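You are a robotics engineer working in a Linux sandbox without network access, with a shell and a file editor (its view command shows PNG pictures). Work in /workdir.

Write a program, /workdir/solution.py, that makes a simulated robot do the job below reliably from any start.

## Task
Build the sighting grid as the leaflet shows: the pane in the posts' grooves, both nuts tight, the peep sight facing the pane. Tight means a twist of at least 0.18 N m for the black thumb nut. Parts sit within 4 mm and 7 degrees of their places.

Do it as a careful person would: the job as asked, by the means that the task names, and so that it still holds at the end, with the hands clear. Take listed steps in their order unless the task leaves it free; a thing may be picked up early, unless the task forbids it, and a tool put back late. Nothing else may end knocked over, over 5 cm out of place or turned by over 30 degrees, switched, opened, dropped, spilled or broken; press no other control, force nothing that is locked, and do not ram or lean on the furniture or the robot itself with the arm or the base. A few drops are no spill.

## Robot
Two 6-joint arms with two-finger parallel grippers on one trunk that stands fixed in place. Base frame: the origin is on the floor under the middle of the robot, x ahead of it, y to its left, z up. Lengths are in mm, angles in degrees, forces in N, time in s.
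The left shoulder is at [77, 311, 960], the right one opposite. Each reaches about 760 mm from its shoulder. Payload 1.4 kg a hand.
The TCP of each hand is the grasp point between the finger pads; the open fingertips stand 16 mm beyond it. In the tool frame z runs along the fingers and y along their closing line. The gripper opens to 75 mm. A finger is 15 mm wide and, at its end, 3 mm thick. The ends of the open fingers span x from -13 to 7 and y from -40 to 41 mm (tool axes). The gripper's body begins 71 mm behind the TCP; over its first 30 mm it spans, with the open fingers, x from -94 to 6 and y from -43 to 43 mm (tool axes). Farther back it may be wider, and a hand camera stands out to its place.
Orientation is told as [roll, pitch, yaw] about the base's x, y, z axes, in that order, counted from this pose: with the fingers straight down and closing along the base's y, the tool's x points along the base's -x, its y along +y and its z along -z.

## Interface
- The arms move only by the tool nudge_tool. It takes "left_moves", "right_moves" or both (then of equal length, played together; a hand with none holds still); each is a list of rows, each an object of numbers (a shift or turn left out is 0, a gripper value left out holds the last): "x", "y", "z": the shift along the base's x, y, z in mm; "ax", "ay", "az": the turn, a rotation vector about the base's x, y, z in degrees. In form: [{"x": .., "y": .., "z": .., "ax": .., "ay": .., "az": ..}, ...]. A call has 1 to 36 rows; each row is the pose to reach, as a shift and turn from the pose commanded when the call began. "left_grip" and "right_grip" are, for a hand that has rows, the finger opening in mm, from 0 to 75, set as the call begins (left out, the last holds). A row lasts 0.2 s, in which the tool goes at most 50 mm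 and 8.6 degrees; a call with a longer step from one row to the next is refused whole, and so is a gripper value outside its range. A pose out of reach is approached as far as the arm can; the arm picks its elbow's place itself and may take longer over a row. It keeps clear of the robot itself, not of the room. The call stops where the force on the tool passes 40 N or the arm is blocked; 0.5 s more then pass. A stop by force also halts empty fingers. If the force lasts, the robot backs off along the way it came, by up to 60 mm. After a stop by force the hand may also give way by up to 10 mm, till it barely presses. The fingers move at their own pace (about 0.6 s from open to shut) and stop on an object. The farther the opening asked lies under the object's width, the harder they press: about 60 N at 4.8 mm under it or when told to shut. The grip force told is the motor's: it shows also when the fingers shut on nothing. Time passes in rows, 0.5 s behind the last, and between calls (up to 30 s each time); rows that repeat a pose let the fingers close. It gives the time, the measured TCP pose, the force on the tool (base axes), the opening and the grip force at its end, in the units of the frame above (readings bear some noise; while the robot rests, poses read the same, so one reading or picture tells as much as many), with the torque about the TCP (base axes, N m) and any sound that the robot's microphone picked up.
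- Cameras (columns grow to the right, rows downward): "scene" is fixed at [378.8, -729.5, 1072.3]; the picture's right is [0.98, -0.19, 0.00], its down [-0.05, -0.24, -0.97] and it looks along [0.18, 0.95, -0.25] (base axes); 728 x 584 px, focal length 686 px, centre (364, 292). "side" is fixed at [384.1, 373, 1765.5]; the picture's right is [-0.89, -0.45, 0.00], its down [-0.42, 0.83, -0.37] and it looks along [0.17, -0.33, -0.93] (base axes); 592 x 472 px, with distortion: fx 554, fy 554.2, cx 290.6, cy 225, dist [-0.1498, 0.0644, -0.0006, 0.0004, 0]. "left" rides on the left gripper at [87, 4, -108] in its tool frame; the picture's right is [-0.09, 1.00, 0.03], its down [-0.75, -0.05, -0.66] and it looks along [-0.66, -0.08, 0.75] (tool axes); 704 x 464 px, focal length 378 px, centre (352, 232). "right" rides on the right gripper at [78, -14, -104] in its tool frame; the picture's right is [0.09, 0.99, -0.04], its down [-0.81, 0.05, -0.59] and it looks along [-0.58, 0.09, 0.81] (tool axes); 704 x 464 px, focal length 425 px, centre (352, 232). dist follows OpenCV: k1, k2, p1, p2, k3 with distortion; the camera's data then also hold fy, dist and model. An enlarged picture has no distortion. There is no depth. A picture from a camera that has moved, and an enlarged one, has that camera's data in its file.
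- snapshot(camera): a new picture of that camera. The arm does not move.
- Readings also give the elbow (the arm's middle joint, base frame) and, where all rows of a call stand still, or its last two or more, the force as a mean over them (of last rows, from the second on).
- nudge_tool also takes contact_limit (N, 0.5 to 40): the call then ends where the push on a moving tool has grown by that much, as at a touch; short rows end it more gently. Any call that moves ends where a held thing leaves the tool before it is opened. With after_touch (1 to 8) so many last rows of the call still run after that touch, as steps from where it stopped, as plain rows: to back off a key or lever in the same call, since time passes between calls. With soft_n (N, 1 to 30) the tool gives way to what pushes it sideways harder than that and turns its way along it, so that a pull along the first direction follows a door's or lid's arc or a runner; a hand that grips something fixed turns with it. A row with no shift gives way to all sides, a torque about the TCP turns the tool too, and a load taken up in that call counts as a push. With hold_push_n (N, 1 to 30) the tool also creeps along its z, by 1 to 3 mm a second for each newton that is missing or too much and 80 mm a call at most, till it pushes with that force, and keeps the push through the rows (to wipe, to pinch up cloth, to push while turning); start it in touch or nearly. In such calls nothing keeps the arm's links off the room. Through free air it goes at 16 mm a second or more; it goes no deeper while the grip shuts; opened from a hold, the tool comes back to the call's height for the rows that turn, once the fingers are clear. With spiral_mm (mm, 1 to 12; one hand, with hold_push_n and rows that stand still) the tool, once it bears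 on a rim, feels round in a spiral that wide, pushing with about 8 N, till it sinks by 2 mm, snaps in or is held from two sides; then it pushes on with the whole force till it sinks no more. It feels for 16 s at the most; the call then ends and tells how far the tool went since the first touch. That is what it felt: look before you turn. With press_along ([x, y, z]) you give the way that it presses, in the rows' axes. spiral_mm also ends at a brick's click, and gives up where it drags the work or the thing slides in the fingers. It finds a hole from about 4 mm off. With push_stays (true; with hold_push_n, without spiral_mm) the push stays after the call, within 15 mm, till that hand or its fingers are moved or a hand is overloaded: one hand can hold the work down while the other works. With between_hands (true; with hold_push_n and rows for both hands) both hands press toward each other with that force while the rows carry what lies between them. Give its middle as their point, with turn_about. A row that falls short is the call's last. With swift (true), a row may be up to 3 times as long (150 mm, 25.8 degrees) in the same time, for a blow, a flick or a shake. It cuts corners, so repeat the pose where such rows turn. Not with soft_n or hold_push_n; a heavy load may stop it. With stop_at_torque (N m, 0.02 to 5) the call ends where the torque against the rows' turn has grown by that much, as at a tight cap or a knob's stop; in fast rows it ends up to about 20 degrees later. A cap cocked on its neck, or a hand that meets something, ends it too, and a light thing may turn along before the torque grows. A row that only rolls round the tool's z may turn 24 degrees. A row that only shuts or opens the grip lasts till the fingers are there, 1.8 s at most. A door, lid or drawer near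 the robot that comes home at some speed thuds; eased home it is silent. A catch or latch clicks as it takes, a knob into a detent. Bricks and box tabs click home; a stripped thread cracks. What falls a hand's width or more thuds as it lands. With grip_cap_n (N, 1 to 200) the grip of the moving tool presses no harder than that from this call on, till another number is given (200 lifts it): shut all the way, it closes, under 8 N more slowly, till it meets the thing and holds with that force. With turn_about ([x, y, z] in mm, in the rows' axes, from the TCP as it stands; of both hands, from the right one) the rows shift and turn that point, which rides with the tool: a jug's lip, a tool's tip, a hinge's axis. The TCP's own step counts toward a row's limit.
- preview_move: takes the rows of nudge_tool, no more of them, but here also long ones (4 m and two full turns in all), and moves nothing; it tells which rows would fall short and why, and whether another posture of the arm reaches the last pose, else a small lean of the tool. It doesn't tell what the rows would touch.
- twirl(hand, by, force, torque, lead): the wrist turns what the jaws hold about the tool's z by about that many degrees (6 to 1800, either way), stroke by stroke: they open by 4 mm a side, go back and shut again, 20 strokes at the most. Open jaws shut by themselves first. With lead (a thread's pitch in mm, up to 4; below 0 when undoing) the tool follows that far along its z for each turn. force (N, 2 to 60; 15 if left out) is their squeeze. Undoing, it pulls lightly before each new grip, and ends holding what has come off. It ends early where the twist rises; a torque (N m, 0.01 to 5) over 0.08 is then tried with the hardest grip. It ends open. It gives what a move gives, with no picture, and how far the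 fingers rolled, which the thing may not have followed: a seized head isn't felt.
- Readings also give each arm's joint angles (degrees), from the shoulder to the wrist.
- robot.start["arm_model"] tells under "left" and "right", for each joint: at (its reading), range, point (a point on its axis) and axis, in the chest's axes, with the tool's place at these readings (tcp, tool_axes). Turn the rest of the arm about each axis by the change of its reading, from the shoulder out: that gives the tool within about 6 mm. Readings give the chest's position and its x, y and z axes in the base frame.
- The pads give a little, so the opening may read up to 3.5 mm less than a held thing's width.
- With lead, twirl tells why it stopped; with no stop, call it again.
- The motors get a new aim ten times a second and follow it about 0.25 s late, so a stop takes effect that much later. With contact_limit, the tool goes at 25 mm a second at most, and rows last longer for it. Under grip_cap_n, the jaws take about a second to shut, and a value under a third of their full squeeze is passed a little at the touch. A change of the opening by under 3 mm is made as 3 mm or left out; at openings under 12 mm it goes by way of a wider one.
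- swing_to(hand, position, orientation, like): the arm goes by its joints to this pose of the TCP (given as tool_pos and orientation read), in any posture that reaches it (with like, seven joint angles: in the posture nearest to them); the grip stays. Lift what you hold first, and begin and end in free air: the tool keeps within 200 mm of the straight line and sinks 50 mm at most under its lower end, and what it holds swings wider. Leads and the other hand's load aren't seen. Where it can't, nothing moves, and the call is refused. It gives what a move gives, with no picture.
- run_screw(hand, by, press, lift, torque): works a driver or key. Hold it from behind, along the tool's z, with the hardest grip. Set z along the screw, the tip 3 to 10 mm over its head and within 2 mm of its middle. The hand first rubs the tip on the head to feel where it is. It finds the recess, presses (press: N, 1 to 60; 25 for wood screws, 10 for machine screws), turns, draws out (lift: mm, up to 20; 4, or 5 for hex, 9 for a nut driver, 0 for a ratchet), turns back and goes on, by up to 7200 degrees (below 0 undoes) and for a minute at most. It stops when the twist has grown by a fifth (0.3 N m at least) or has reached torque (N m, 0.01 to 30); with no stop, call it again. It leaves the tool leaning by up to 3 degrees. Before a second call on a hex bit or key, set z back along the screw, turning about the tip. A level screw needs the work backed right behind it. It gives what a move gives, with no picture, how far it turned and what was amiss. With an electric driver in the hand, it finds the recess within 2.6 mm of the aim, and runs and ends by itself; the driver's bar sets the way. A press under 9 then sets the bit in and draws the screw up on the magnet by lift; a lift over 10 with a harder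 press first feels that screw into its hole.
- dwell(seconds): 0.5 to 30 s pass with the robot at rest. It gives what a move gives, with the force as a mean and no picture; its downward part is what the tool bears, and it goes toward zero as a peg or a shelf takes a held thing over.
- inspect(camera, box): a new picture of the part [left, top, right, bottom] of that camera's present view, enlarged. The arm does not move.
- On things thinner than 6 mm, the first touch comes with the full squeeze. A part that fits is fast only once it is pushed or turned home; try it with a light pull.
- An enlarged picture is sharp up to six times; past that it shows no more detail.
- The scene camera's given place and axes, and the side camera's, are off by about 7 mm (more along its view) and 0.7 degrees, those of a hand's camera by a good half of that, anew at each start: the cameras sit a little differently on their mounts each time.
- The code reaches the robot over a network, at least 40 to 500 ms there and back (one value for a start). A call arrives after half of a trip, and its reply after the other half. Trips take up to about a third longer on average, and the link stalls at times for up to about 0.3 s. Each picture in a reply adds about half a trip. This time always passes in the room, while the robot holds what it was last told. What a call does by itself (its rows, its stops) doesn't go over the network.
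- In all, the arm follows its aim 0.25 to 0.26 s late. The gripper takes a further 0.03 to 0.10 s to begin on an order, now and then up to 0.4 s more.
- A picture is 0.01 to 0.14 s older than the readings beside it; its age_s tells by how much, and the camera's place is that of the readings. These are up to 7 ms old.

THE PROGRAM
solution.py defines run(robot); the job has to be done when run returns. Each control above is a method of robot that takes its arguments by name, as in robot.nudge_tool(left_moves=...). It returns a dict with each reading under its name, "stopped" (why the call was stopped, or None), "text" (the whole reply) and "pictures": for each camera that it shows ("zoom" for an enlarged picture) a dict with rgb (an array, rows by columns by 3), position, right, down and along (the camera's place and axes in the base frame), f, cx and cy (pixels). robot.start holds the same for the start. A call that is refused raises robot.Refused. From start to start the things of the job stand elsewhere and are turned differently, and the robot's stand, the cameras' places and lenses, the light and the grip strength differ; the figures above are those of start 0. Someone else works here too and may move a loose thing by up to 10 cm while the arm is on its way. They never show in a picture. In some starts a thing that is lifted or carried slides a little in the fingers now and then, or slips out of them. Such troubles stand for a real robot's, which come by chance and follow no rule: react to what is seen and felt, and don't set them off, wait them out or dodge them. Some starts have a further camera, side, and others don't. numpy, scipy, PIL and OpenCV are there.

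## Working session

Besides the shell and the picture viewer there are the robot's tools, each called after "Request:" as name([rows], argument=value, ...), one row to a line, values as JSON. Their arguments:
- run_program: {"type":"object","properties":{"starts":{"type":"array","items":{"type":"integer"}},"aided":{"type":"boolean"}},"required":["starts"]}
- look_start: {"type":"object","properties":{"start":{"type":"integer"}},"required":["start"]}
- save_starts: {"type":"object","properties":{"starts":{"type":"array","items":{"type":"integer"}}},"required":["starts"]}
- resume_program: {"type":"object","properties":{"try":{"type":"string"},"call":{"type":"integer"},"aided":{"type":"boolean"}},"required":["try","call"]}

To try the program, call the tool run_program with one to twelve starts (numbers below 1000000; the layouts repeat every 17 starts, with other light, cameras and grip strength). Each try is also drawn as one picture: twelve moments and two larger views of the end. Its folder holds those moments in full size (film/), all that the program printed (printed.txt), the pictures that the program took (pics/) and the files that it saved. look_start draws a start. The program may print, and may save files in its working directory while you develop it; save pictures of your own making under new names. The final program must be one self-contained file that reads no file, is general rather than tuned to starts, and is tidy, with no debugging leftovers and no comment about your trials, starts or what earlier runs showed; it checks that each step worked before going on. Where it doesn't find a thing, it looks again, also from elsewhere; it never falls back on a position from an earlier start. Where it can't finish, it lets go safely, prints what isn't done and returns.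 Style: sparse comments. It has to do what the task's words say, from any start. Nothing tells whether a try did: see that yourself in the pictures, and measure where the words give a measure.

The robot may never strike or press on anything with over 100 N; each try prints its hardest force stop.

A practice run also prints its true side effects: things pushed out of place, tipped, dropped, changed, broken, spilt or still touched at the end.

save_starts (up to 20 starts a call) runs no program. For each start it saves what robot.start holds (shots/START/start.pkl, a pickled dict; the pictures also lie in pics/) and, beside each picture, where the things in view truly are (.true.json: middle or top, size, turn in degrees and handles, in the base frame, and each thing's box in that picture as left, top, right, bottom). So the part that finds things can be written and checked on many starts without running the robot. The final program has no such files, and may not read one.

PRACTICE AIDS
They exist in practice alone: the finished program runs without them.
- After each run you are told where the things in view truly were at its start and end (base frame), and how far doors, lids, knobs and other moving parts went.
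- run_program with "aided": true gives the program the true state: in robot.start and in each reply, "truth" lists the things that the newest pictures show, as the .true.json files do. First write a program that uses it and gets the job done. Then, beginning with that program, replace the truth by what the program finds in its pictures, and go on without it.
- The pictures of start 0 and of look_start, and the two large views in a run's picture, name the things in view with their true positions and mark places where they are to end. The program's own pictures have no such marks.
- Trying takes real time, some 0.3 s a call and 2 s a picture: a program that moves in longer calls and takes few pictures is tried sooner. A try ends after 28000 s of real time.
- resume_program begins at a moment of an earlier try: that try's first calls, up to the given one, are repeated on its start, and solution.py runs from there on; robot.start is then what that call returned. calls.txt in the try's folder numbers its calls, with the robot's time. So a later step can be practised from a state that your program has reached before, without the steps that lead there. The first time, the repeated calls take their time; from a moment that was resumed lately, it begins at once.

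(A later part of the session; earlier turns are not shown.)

View /workdir/tmp/a.png

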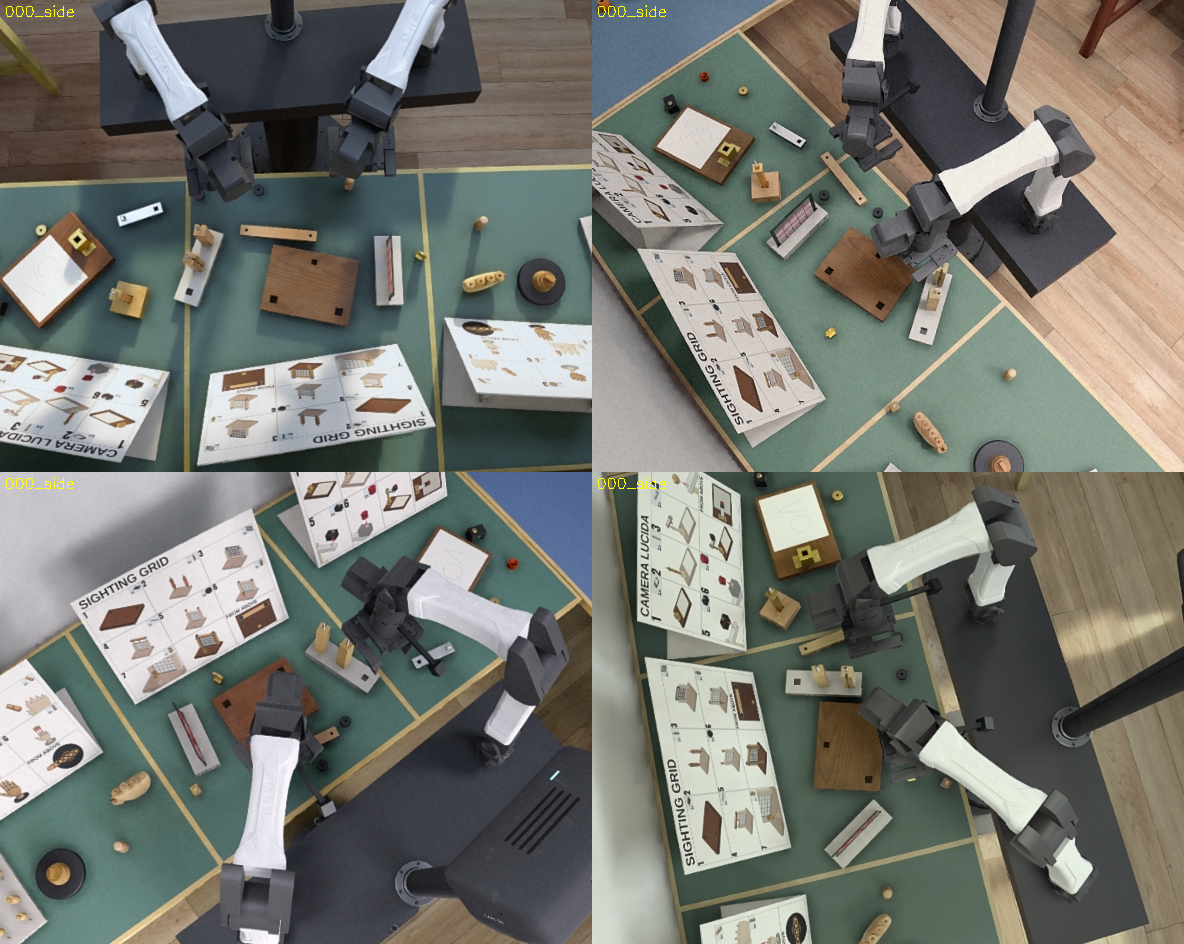

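```bash
cd /workdir && ls src exp tmp && wc -l src/*
```

```text
exp:
dbg.py
dims.py
e2.py
e3.py
e4.py
e5.py
e6.py
e7.py
e8.py
raw.py

src:
10_geom.py
15_kin.py
20_shapes.py
25_parts.py
30_vision.py
40_belief.py
50_arm.py
60_world.py
70_plan.py

tmp:
008_start1.pkl
008_start13.pkl
a.png
an1.py
an2.py
an3.py
an4.py
an5.py
an6.py
an7.py
an8.py
b.png
ba.py
f1.py
f2.py
p1.py
p2.py
p3.py
p4.py
p5.py
p6.py
pl.py
pl2.py
scene_0.jpg
scene_1.jpg
scene_2.jpg
side_0.jpg
side_1.jpg
side_2.jpg
z.png
  110 src/10_geom.py
   60 src/15_kin.py
   84 src/20_shapes.py
   49 src/25_parts.py
  158 src/30_vision.py
  168 src/40_belief.py
  201 src/50_arm.py
   93 src/60_world.py
  135 src/70_plan.py
 1058 total
```

```bash
cd /workdir && cat src/00* src/10* src/15* src/20* src/25*
```

```text
"""Builds the sighting grid: posts, pane, top rail, thumb nuts, sight stem and peep sight.

Lengths are in mm and angles in radians. Poses are 4 x 4 matrices in the base frame.
"""
import functools
import itertools

import cv2
import numpy as np
from scipy import ndimage
from scipy.linalg import block_diag
from scipy.spatial import ConvexHull
from scipy.spatial.distance import cdist
from scipy.spatial.transform import Rotation

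DEG = np.pi / 180
UP = np.array([0.0, 0.0, 1.0])
FINGERS_DOWN = np.diag([-1.0, 1.0, -1.0])


def rot(axis, angle):
    """Rotation matrices about a coordinate axis, for one angle or an array of them."""
    angle = np.asarray(angle, float)
    i, j = (axis + 1) % 3, (axis + 2) % 3
    R = np.zeros(angle.shape + (3, 3))
    R[..., axis, axis] = 1
    R[..., i, i] = R[..., j, j] = np.cos(angle)
    R[..., j, i] = np.sin(angle)
    R[..., i, j] = -np.sin(angle)
    return R


def pose(p=(0, 0, 0), R=np.eye(3)):
    p, R = np.asarray(p, float), np.asarray(R, float)
    T = np.zeros(np.broadcast_shapes(p.shape[:-1], R.shape[:-2]) + (4, 4))
    T[..., :3, :3], T[..., :3, 3], T[..., 3, 3] = R, p, 1
    return T


def upright(x, y, z, yaw=0.0):
    return pose((x, y, z), rot(2, yaw))


def inv(T):
    Rt = np.swapaxes(T[..., :3, :3], -1, -2)
    return pose(-(Rt @ T[..., :3, 3:])[..., 0], Rt)


def apply(T, points):
    return points @ np.swapaxes(T[..., :3, :3], -1, -2) + T[..., None, :3, 3]


def at(T, point):
    return T[..., :3, :3] @ np.asarray(point, float) + T[..., :3, 3]


def exp_rot(v):
    return cv2.Rodrigues(np.asarray(v, float))[0]


def log_rot(R):
    return Rotation.from_matrix(R).as_rotvec()


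def moved(T, step):
    """T shifted by step[:3] and turned about its own origin by step[3:], in the outer frame."""
    return pose(T[:3, 3] + step[:3], exp_rot(step[3:]) @ T[:3, :3])


def step_between(A, B):
    return np.r_[B[:3, 3] - A[:3, 3], log_rot(B[:3, :3] @ A[:3, :3].T)]


def lever(d):
    """Turns a step about one point into the same step about a point that lies d farther."""
    A = np.eye(6)
    A[:3, 3:] = [[0, d[2], -d[1]], [-d[2], 0, d[0]], [d[1], -d[0], 0]]
    return A


def axes_of(T):
    return np.kron(np.eye(2), T[:3, :3])


def spread(mm, degrees):
    return np.r_[np.ones(3) * mm, np.ones(3) * degrees * DEG]


def shifted(T, shift):
    return pose(T[..., :3, 3] + shift, T[..., :3, :3])


def yaw_of(T):
    return np.arctan2(T[..., 1, 0], T[..., 0, 0])


def tilt_of(T):
    return np.arccos(np.clip(T[..., 2, 2], -1, 1))


def wrap(angle, period=2 * np.pi):
    return (angle + period / 2) % period - period / 2


def norm(v):
    return np.linalg.norm(v, axis=-1)


def unit(v):
    return v / np.maximum(norm(v), 1e-9)[..., None]
class Chain:
    """Kinematics of one arm, with both arms' joints counted in the right arm's sense."""

    def __init__(self, start, side):
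        model = start["arm_model"][side]
        joints = [0, 1, 3, 4, 5, 6]
        mirror = 1 if side == "right" else -1
        self.sense = np.array([mirror, 1, 1, 1, mirror, mirror])
        self.zero = np.array([0, 0, 0, 0, 90, 0])
        point, axis = np.array(model["point"])[joints], np.array(model["axis"])[joints]
        ends = self.from_readings(np.array(model["range"]).T)
        self.low, self.high = ends.min(0), ends.max(0)
        wrist = point[4] + axis[4] * ((point[5] - point[4]) @ axis[4])
        upper, fore = point[2] - point[1], point[3] - point[2]
        self.root = np.round(np.r_[point[0, :2], point[1, 2]] + start["chest position"])
        self.offset = norm(point[1, :2] - point[0, :2])
        self.upper, self.fore, self.link = norm(upper), norm(fore), norm(wrist - point[3])
        self.bend = self.from_readings(model["at"])[2] - np.arccos(unit(upper) @ unit(fore))
        self.tool = np.array(model["tool_axes"]) @ (model["tcp"] - wrist)

    def from_readings(self, angles):
        return (np.asarray(angles, float)[..., [0, 1, 3, 4, 5, 6]] - self.zero) * self.sense * DEG

    def frames(self, q):
        """The frames of the six links and of the tool, stacked along the third last axis."""
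        q = np.asarray(q, float)
        steps = [pose(self.root, rot(2, q[..., 0])),
                 pose((self.offset, 0, 0), rot(1, q[..., 1])),
                 pose((0, 0, self.upper), rot(1, q[..., 2] - self.bend)),
                 pose((0, 0, self.fore), rot(1, q[..., 3] + self.bend)),
                 pose((0, 0, self.link), rot(0, q[..., 4])),
                 pose((0, 0, 0), rot(2, q[..., 5])),
                 pose(self.tool)]
        return np.stack(list(itertools.accumulate(steps, np.matmul)), axis=-3)

    def forward(self, q):
        return self.frames(q)[..., 6, :, :]

    def jacobian(self, q):
        F = self.frames(q)
        axes = F[range(6), :3, [2, 1, 1, 1, 0, 2]]
        return np.c_[np.cross(axes, F[6, :3, 3] - F[:6, :3, 3]), axes].T

    def inverse(self, T):
        """Joint angles for tool poses, and the angle they leave to the nearest limit."""
        R = T[..., :3, :3]
        wrist = T[..., :3, 3] - R @ self.tool - self.root
        turn = np.arctan2(wrist[..., 1], wrist[..., 0])
        L = rot(2, -turn) @ R
        pitch = np.arctan2(L[..., 0, 2], L[..., 2, 2]) % (2 * np.pi)
        lean = -np.arcsin(np.clip(L[..., 1, 2], -1, 1))
        roll = np.arctan2(L[..., 1, 0], L[..., 1, 1])
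        out = norm(wrist[..., :2]) - self.offset - self.link * np.sin(pitch)
        up = wrist[..., 2] - self.link * np.cos(pitch)
        cos = (out ** 2 + up ** 2 - self.upper ** 2 - self.fore ** 2) / (2 * self.upper * self.fore)
        elbow = np.arccos(np.clip(cos, -1, 1))
        shoulder = np.arctan2(out, up) - np.arctan2(self.fore * np.sin(elbow), self.upper + self.fore * np.cos(elbow))
        q = np.stack([turn, shoulder, elbow + self.bend, pitch - shoulder - elbow - self.bend, lean, roll], -1)
        room = np.minimum(q - self.low, self.high - q).min(-1)
        return q, np.minimum(room, np.where(cos < 1, elbow, 1 - cos) - 12 * DEG)
def square(w, d=None, x=0.0, y=0.0):
    return np.array([[1, -1], [1, 1], [-1, 1], [-1, -1]]) * [w / 2, (d or w) / 2] + [x, y]


def circle(diameter, x=0.0, y=0.0, sides=24):
    a = np.arange(sides) * 2 * np.pi / sides
    return np.c_[np.cos(a), np.sin(a)] * diameter / 2 * (1 + (np.pi / sides) ** 2 / 3) + [x, y]


class Solid:
    """The convex hull of some corners."""

    def __init__(self, corners):
        self.corners = np.asarray(corners, float)
        self.planes = np.unique(ConvexHull(self.corners).equations.round(6), axis=0)

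    def blocks(self, eye, points, margin):
        """Whether it lies between the eye and each point."""
        normal, offset = self.planes[:, :3], self.planes[:, 3] - margin
        a, b = normal @ eye + offset, points @ normal.T + offset
        t = a / np.where(np.abs(a - b) < 1e-9, 1e-9, a - b)
        enter = np.where((a > 0) & (b <= 0), t, 0).max(1)
        leave = np.where((a <= 0) & (b > 0), t, 1).min(1)
        return (enter < leave) & ~((a > 0) & (b > 0)).any(1)


class Shape:
    """A part as solids, and as points along the edges that a camera can see."""

    SPACING = 0.8

    def __init__(self, colour, period=2 * np.pi):
        self.colour, self.period = colour, period
        self.solids, self.boxes = [], []
        self.edges = np.zeros((0, 17))

    def add(self, outline, low, high, T=np.eye(4), taper=(1, 1), solid=True, drawn=True, plain=False):
        """A prism. A plain one shows only its contour."""
        middle = outline.mean(0)
        rings = [apply(T, np.c_[middle + (outline - middle) * s, np.full(len(outline), z)])
                 for s, z in zip(taper, (low, high))]
        corners = np.vstack(rings)
        self.boxes.append((corners.min(0), corners.max(0)))
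        if solid:
            self.solids.append(Solid(corners))
        sides = unit(np.cross(np.roll(rings[0], -1, 0) - rings[0], rings[1] - rings[0]))
        for i in range(len(outline) if drawn else 0):
            j = (i + 1) % len(outline)
            self.line(rings[0][i], rings[0][j], sides[i], -T[:3, 2], plain)
            self.line(rings[1][i], rings[1][j], sides[i], T[:3, 2], plain)
            if np.cross(sides[i], sides[j]) @ T[:3, 2] > 0:
                self.line(rings[0][j], rings[1][j], sides[i], sides[j], plain or len(outline) > 12)
        return self

    def hole(self, outline, z, T=np.eye(4), dark=1):
        """The rim of an opening, dark inside (1), outside (-1) or neither (0)."""
        ring = apply(T, np.c_[outline, np.full(len(outline), z)])
        for a, b in zip(ring, np.roll(ring, -1, 0)):
            self.line(a, b, T[:3, 2], T[:3, 2], False, dark * unit(np.cross(T[:3, 2], b - a)))
        return self

    def line(self, a, b, face1, face2, plain, dark=(0, 0, 0)):
        n = max(1, round(norm(b - a) / self.SPACING))
        points = a + (b - a) * ((np.arange(n) + 0.5) / n)[:, None]
        rest = np.r_[unit(b - a), face1, face2, dark, plain, norm(b - a) / n]
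        self.edges = np.vstack([self.edges, np.c_[points, np.tile(rest, (n, 1))]])

    def corners(self):
        return np.vstack([s.corners for s in self.solids])

    def middle(self):
        return (self.corners.min(0) + self.corners.max(0)) / 2

    def radius(self):
        return norm(self.corners - self.middle).max()

    def sketch(self):
        """A few points that span the part."""
        points = self.edges[:, :3]
        return points[np.unique(np.round(points / 12), axis=0, return_index=True)[1]]
BASE_TOP = 22.0
POST_X, POST_Y, STEM_Y = 73.0, 48.0, -52.0
POST_TENON, POST_TOP, STUD_TOP = 16.0, 126.0, 155.0
PANE_HEIGHT, RAIL_HEIGHT, NUT_HEIGHT = 108.0, 15.0, 16.0
STEM_TENON, STEM_TOP, PIN_TOP = 14.0, 44.0, 53.0
ON_EDGE = pose(R=rot(0, np.pi / 2))

BASE = (Shape("brown").add(square(200, 150), 0, BASE_TOP)
        .hole(square(17, x=POST_X, y=POST_Y), BASE_TOP)
        .hole(square(17, x=-POST_X, y=POST_Y), BASE_TOP)
        .hole(square(13, y=STEM_Y), BASE_TOP))
POST = (Shape("wood")
        .add(np.array([[12, -12], [12, -2.5], [6, -2.5], [6, 2.5], [12, 2.5], [12, 12], [-12, 12], [-12, -12]]),
             POST_TENON, POST_TOP)
        .add(square(16), 0, POST_TENON)
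        .add(circle(6), POST_TOP, STUD_TOP, plain=True))
PANE = (Shape("black", np.pi).add(square(134, 3), 0, PANE_HEIGHT, solid=False, plain=True)
        .hole(square(116, 94, y=54), 0, ON_EDGE, dark=-1)
        .add(square(9, 3, x=62.5), 0, PANE_HEIGHT, drawn=False)
        .add(square(9, 3, x=-62.5), 0, PANE_HEIGHT, drawn=False)
        .add(square(134, 3), 0, 7, drawn=False)
        .add(square(134, 3), PANE_HEIGHT - 7, PANE_HEIGHT, drawn=False))
RAIL = (Shape("wood", np.pi).add(square(176, 24), 0, RAIL_HEIGHT)
        .hole(circle(7.5, POST_X), RAIL_HEIGHT).hole(circle(7.5, -POST_X), RAIL_HEIGHT))
NUT = Shape("black", 0).add(circle(26), 5, NUT_HEIGHT).add(circle(16), 0, 5, plain=True).hole(circle(6.5), NUT_HEIGHT)
STEM = (Shape("wood", np.pi / 2).add(square(12), 0, STEM_TENON).add(square(18), STEM_TENON, STEM_TOP)
        .add(square(8), STEM_TOP, PIN_TOP))
PEEP = Shape("brass", np.pi).add(square(18), 0, 17).add(circle(28, y=30), -2, 2, ON_EDGE)
HOLDER = Shape("white", np.pi).add(square(56, 176), 0, 21)
STAND = Shape("white", np.pi).add(square(60, 156), 0, 24)

FINGER_BACK = np.array([[7, 2.3, 15], [7, 4.5, 4], [7, 6.1, -8], [7, 12.7, -25], [7, 21.6, -46], [7, 24.7, -60]])
FINGER_SLOPE = np.array([[7, 0, 16], [-4.6, 0, 16], [-10.3, 0, 10], [-18.7, 0, 0], [-26.9, 0, -13], [-43.8, 0, -38]])


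def finger_shape(side):
    """A finger, with its pad in the plane y = 0."""
    shape, mirror = Shape("black"), np.array([1.0, side, 1.0])
    x, y, _ = np.eye(3)
    for line, faces in ((FINGER_BACK * mirror, (x, x)), (FINGER_SLOPE * mirror, (y, -y))):
        for a, b in zip(line, line[1:]):
            shape.line(a, b, *faces, False)
    root = [[7, 0, -62], [-66, 0, -62], [-66, 12, -62]]
    shape.solids.append(Solid(np.vstack([FINGER_BACK, FINGER_SLOPE, root]) * mirror))
    return shape


FINGERS = {side: finger_shape(side) for side in (1, -1)}
PALM = Shape("black").add(square(106, 90, x=-44), -90, -59, drawn=False)cat: 'src/00*': No such file or directory
```

```bash
cd /workdir && cat src/30* src/40*
```

```text
class Picture:
    """A picture without distortion, with the camera's pose as the robot tells it."""

    BINS = 8

    def __init__(self, camera, data):
        self.camera = camera
        self.f, self.centre = data["f"], np.array([data["cx"], data["cy"]]) - 0.5
        self.rgb = np.ascontiguousarray(data["rgb"])
        self.bend = data.get("dist", (0, 0))[:2]
        if "dist" in data:
            given, wanted = (np.array([[self.f, 0, self.centre[0]], [0, fy, self.centre[1]], [0, 0, 1]])
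                             for fy in (data["fy"], self.f))
            self.rgb = cv2.undistort(self.rgb, given, np.asarray(data["dist"], float), None, wanted)
        self.size = np.array(self.rgb.shape[1::-1])
        u, _, v = np.linalg.svd(np.c_[data["right"], data["down"], data["along"]])
        self.told = pose(data["position"], u @ v)

    def project(self, points):
        """Pixels of points that are given in the camera's frame."""
        return self.centre + self.f * points[..., :2] / np.maximum(points[..., 2:], 1.0)

    def through_lens(self, point):
        """The pixel of a point in the picture as the camera takes it."""
        r2 = (point[:2] @ point[:2]) / point[2] ** 2
        return self.centre + (self.project(point) - self.centre) * (1 + self.bend[0] * r2 + self.bend[1] * r2 ** 2)

    def holds(self, pixels, margin=0):
        return ((pixels >= margin) & (pixels <= self.size - 1 - margin)).all(-1)

    def smooth(self):
        return cv2.GaussianBlur(np.float32(255 * (np.arange(256) / 255) ** 0.75)[self.rgb], (0, 0), 0.8)

    def edge_distance(self):
        """For each direction of an edge's normal, the distance to the nearest such edge."""
        soft = cv2.GaussianBlur(self.smooth, (0, 0), 0.7)
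        dx, dy = (cv2.Sobel(soft, cv2.CV_32F, i, 1 - i) for i in (1, 0))
        xx, yy, xy = (np.einsum("ijk,ijk->ij", a, b) for a, b in ((dx, dx), (dy, dy), (dx, dy)))
        angle, strength = np.arctan2(2 * xy, xx - yy) / 2, np.sqrt(xx + yy)
        edges = cv2.Canny(np.int16(strength * np.cos(angle)), np.int16(strength * np.sin(angle)), 45, 70, L2gradient=True) > 0
        sector = np.where(edges, np.floor(angle / np.pi * self.BINS) % self.BINS, -1).astype(np.int8)
        return np.stack([cv2.distanceTransform(np.uint8((sector != k) & (sector != (k - 1) % self.BINS)), cv2.DIST_L2, 3)
                         for k in range(self.BINS)])

    def edge_score(self, pixels, normals, reach):
        """Near 1 for pixels that lie on an edge of their direction, 0 beyond reach of one."""
        sector = np.round(np.arctan2(normals[..., 1], normals[..., 0]) / np.pi * self.BINS).astype(int) % self.BINS
        u, v = np.moveaxis(np.clip(pixels + 0.5, 0, self.size - 1).astype(int), -1, 0)
        return np.where(self.holds(pixels), np.maximum(1 - self.edge_distance[sector, v, u] / reach, 0), 0.2)


def behind_balls(eye, points, balls):
    rays, centres = points - eye, balls[:, :3] - eye
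    along = unit(rays) @ centres.T
    reach = np.clip(along, 0, norm(rays)[:, None])
    return ((centres ** 2).sum(1) - 2 * reach * along + reach ** 2 < balls[:, 3] ** 2).any(1)


class Outline:
    """The edges of one part where a picture should show them."""

    def __init__(self, picture, eye, shape, T, solids, balls, gap=5.0):
        self.picture = picture
        e = shape.edges
        M = inv(eye) @ T
        points = apply(M, e[:, :3])
        to_eye = unit(inv(M)[:3, 3] - e[:, :3])
        face1, face2 = (to_eye * e[:, 6:9]).sum(1), (to_eye * e[:, 9:12]).sum(1)
        contour = face1 * face2 <= 0
        pixels = picture.project(points)
        length = norm(picture.project(points + 0.1 * e[:, 3:6] @ M[:3, :3].T) - pixels) * 10 * e[:, 16]
        keep = contour | ((np.minimum(face1, face2) > 0.12) & (e[:, 15] == 0))
        keep &= (points[:, 2] > 20) & picture.holds(pixels, 4)
        gap = np.clip(length[keep].sum() / 60, 2.0, max(gap, length[keep].sum() / 400))
        keep &= np.arange(len(e)) * 0.618034 % 1 < length / gap
        index = np.flatnonzero(keep)
        index = index[~behind_balls(eye[:3, 3], apply(T, e[index, :3]), balls)]
        for other, B, margin in solids:
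            if len(index):
                local_eye, local = at(inv(B), eye[:3, 3]), apply(inv(B) @ T, e[index, :3])
                if norm(np.cross(unit(local - local_eye), other.middle - local_eye)).min() < other.radius + 5:
                    index = index[~np.any([s.blocks(local_eye, local, margin) for s in other.solids], 0)]
        self.points, self.tangents = e[index, :3], e[index, 3:6]
        self.dark = e[index, 12:15]
        self.place(eye, T)

    def __len__(self):
        return len(self.points)

    def place(self, eye, T):
        """Sets the pixels, their normals, and how they move with a step of the part."""
        lever = self.points @ T[:3, :3].T
        points = (lever + T[:3, 3] - eye[:3, 3]) @ eye[:3, :3]
        self.pixels = self.picture.project(points)
        depth = np.maximum(points[:, 2:], 1.0)
        slide = (eye[:3, :2].T - (points[:, :2] / depth)[:, :, None] * eye[:3, 2]) * (self.picture.f / depth)[:, :, None]
        self.scale = self.picture.f / depth[:, 0]
        self.flow = np.concatenate([slide, np.cross(lever[:, None], slide)], 2)
        along = unit(np.einsum("nij,nj->ni", slide, self.tangents @ T[:3, :3].T))
        self.normals = np.c_[-along[:, 1], along[:, 0]]
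        self.rows = np.einsum("ni,nij->nj", self.normals, self.flow)
        self.polarity = np.sign((self.rows[:, :3] * (self.dark @ T[:3, :3].T)).sum(1))

    def search(self, reach):
        """Finds the steps in colour along each normal."""
        self.offsets = np.arange(-reach - 2, reach + 3, dtype=float)
        across = self.pixels[:, None] + self.offsets[:, None] * self.normals[:, None]
        along = np.c_[self.normals[:, 1], -self.normals[:, 0]][:, None]
        profile = np.mean([cv2.remap(self.picture.smooth, np.float32(across + k * along), None, cv2.INTER_LINEAR,
                                     borderMode=cv2.BORDER_REPLICATE) for k in (-1.5, 0, 1.5)], 0)
        slope = (profile[:, 2:] - profile[:, :-2]) / 2
        size = norm(slope)
        before, here, after = size[:, :-2], size[:, 1:-1], size[:, 2:]
        peak = (here >= before) & (here > after) & (slope[:, 1:-1].sum(2) * self.polarity[:, None] <= 0)
        self.strength = peak * np.clip((here - 2.5) / 12, 0, 1) * np.sqrt(here / (here.max(1, keepdims=True) + 1e-6))
        self.offsets = self.offsets[2:-2] + peak * (before - after) / np.minimum(2 * (before + after - 2 * here), -1e-6)
        self.origin = self.pixels

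    def match(self, width):
        """For each point, the way to the likeliest step and how well that fits."""
        way = self.offsets - ((self.pixels - self.origin) * self.normals).sum(1)[:, None]
        weight = self.strength / (1 + (way / width) ** 2) ** 2
        best = np.arange(len(way)), weight.argmax(1)
        return way[best], weight[best]

    def evidence(self, width):
        """The normal equations for a step of the part, and the share of the outline that is found."""
        way, weight = self.match(width * max(1.0, 0.3 * self.scale.mean()))
        self.quality = weight.mean()
        weight = weight * min(0.5, 30 / len(self)) / (0.4 ** 2 + (0.15 * self.scale) ** 2)
        return self.rows.T @ (self.rows * weight[:, None]), self.rows.T @ (weight * way), self.quality


def best_shift(outlines, flows, rng):
    """The mix of the modes in flows (each one standard deviation) that lays the outlines best on edges."""
    total = sum(map(len, outlines))
    picks = [rng.permutation(len(o))[:max(30, 130 * len(o) // total)] for o in outlines]
    stacked = np.vstack([flow[pick] for flow, pick in zip(flows, picks)])
    _, size, modes = np.linalg.svd(stacked.reshape(-1, stacked.shape[2]), full_matrices=False)
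    size, modes = size[:8] / np.sqrt(len(stacked)), modes[:8]
    if size[0] < 1.2:
        return np.zeros(modes.shape[1])
    flows = [np.float32(flow[pick] @ modes.T).reshape(-1, len(size)).T for flow, pick in zip(flows, picks)]
    reach = np.clip(size[0] / 2.5, 3, 14)
    tries = rng.normal(size=(int(np.clip(40 * np.prod(1 + 1.5 * size / reach), 300, 6000)), len(size))) * 1.3
    tries[0] = 0
    while True:
        score = sum(o.picture.edge_score(np.float32(o.pixels[pick]) + (np.float32(tries) @ flow).reshape(len(tries), -1, 2),
                                         o.normals[pick], reach).sum(1)
                    for o, flow, pick in zip(outlines, flows, picks)) / len(stacked)
        best = tries[np.argsort(0.004 * (tries ** 2).sum(1) - score)[:16]]
        if reach <= 2.0:
            return best[0] @ modes
        scatter = np.minimum(0.3 * reach / np.maximum(size, 1e-6), 0.6)
        tries = np.vstack([best, np.repeat(best, 30, 0) + rng.normal(size=(480, len(size))) * scatter])
        reach *= 0.8
class Belief:
    """A Kalman filter for corrections to everything that is only roughly known."""

    def __init__(self):
        self.P, self.members = np.zeros((0, 0)), []

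    def enrol(self, member, deviation):
        self.members.append(member)
        self.P = block_diag(self.P, np.diag(np.square(deviation)))
        return slice(len(self.P) - len(deviation), len(self.P))

    def correct(self, step):
        for member in self.members:
            member.correct(step[member.span])

    def state(self):
        return [member.local.copy() for member in self.members], self.P.copy()

    def restore(self, state):
        for member, local in zip(self.members, state[0]):
            member.local = local.copy()
        self.P = state[1].copy()

    def replace(self, span, slopes):
        """The members of span become this linear function of the state."""
        self.P[span] = slopes @ self.P
        self.P[:, span] = self.P @ slopes.T

    def given(self, information):
        P = np.linalg.solve(np.eye(len(self.P)) + self.P @ information, self.P)
        return (P + P.T) / 2

    def root(self):
        values, vectors = np.linalg.eigh(self.P)
        return vectors * np.sqrt(np.maximum(values, 0))


class Frame:
    """An uncertain pose within a parent frame. Its corrections go along its own axes."""

    def __init__(self, belief, parent, local, deviation):
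        self.belief, self.parent, self.local = belief, parent, local
        self.span = belief.enrol(self, deviation)

    @property
    def T(self):
        return self.parent.T @ self.local if self.parent else self.local

    @property
    def place(self):
        return self.T[:3, 3]

    def correct(self, step):
        self.local = self.local @ pose(step[:3], exp_rot(step[3:]))

    def slopes(self, point):
        """How the state moves the frame, as a step about a point."""
        T = self.T
        J = self.parent.slopes(point) if self.parent else np.zeros((6, len(self.belief.P)))
        J[:, self.span] += lever(point - T[:3, 3]) @ axes_of(T)
        return J

    def slopes_from(self, other):
        return self.slopes(self.place) - other.slopes(self.place)

    def doubt(self, other, point):
        """Standard deviations of the pose as seen from another frame, about a point."""
        J = self.slopes(point) - other.slopes(point)
        return np.sqrt(np.abs(((J @ self.belief.P) * J).sum(1)))

    def attach(self, parent):
        T = self.T
        self.belief.replace(self.span, axes_of(T).T @ self.slopes_from(parent))
        self.parent, self.local = parent, inv(parent.T) @ T

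    def loosen(self, deviation, about=None):
        """Allows for an unseen move, along the axes of the pose about and about its origin."""
        T = self.T
        about = T if about is None else about
        M = axes_of(T).T @ lever(T[:3, 3] - about[:3, 3]) @ axes_of(about) * deviation
        self.belief.P[self.span, self.span] += M @ M.T

    def assume(self, parent, T, deviation, about=None):
        """Forgets what was known and starts from a guess."""
        self.belief.replace(self.span, np.zeros((6, len(self.belief.P))))
        self.parent, self.local = parent, inv(parent.T) @ T
        self.loosen(deviation, about)


class Thing(Frame):
    def __init__(self, name, shape, parent, local=np.eye(4), deviation=np.zeros(6)):
        super().__init__(parent.belief, parent, local, deviation)
        self.name, self.shape = name, shape

    @property
    def middle(self):
        return at(self.T, self.shape.middle)


class Joints:
    """The true angles of an arm's joints: the readings plus offset, gain, sag, play and a rest that wanders."""

    MASSES = [(1, 1.5, (0, 0, 132)), (2, 1.0, (0, 0, 125)), (3, 0.47, (-50, 0, 60)), (4, 0.37, (0, 0, 0)),
              (5, 0.7, (0, 0, 80))]
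    USUAL = np.array([0, 30, 85, 40, 0, 0]) * DEG
    PLAY_LAG = np.array([0.15, 1.0, 0.7, 0.7, 0.5, 0.6]) * DEG
    WANDER = np.array([0.06, 0.08, 0.08, 0.15, 0.15, 0.15]) * DEG

    def __init__(self, belief, chain):
        self.belief, self.chain = belief, chain
        self.shoulder = Frame(belief, None, pose(chain.root), spread((8, 8, 3), 0.4))
        self.local = DEG * np.array([[0] * 6, [0] * 6, [0, 0.1, 0.05, 0.4, 0.1, 0],
                                     [-0.19, -0.07, -0.03, -0.04, -0.11, -0.09], [0] * 6])
        deviation = DEG * np.array([[1, 1, 1, 2.2, 1.3, 1.3], [0.4] * 6, [0, 0.06, 0.08, 0.25, 0.25, 0],
                                    [0.03] * 6, self.WANDER / DEG])
        self.span = belief.enrol(self, deviation.ravel())
        self.sense(self.USUAL, np.zeros(6))
        self.seen_at = self.read

    def weight(self, q):
        """Roughly the torque of gravity on each joint, in N m."""
        F = self.chain.frames(q)
        axes, torque = F[range(6), :3, [2, 1, 1, 1, 0, 2]], np.zeros(6)
        for link, mass, centre in self.MASSES:
            arm = at(F[link], centre) - F[:link + 1, :3, 3]
            torque[:link + 1] += 0.00981 * mass * (arm[:, 0] * axes[:link + 1, 1] - arm[:, 1] * axes[:link + 1, 0])
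        return torque

    def causes(self, q, lag):
        return np.array([np.ones(6), q - self.USUAL, self.weight(q), np.tanh(lag / self.PLAY_LAG), np.ones(6)])

    def sense(self, read, lag):
        self.read, self.present = read, self.causes(read, lag)

    def to_reading(self, q):
        return q - (self.local * self.causes(q - self.local[0], np.zeros(6))).sum(0)

    @property
    def q(self):
        return self.read + (self.local * self.present).sum(0)

    @property
    def mount(self):
        return self.shoulder.T @ pose(-self.chain.root)

    @property
    def T(self):
        return self.mount @ self.chain.forward(self.q)

    def jacobian(self, point):
        return lever(point - self.T[:3, 3]) @ axes_of(self.mount) @ self.chain.jacobian(self.q)

    def slopes(self, point):
        J = self.shoulder.slopes(point)
        J[:, self.span] += np.tile(self.jacobian(point), len(self.local)) * self.present.ravel()
        return J

    def correct(self, step):
        self.local = self.local + step.reshape(self.local.shape)

    def wander(self):
        """Lets the unexplained rest fade by how far the arm has gone since it was last seen."""
        way, self.seen_at = norm(self.read - self.seen_at), self.read
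        if way > 0:
            keep, rest = 0.92 * np.exp(-way / 0.6), slice(self.span.stop - 6, self.span.stop)
            self.local[-1] *= keep
            self.belief.replace(rest, keep * np.eye(len(self.belief.P))[rest])
            self.belief.P[rest, rest] += np.diag((1 - keep ** 2) * self.WANDER ** 2)
```

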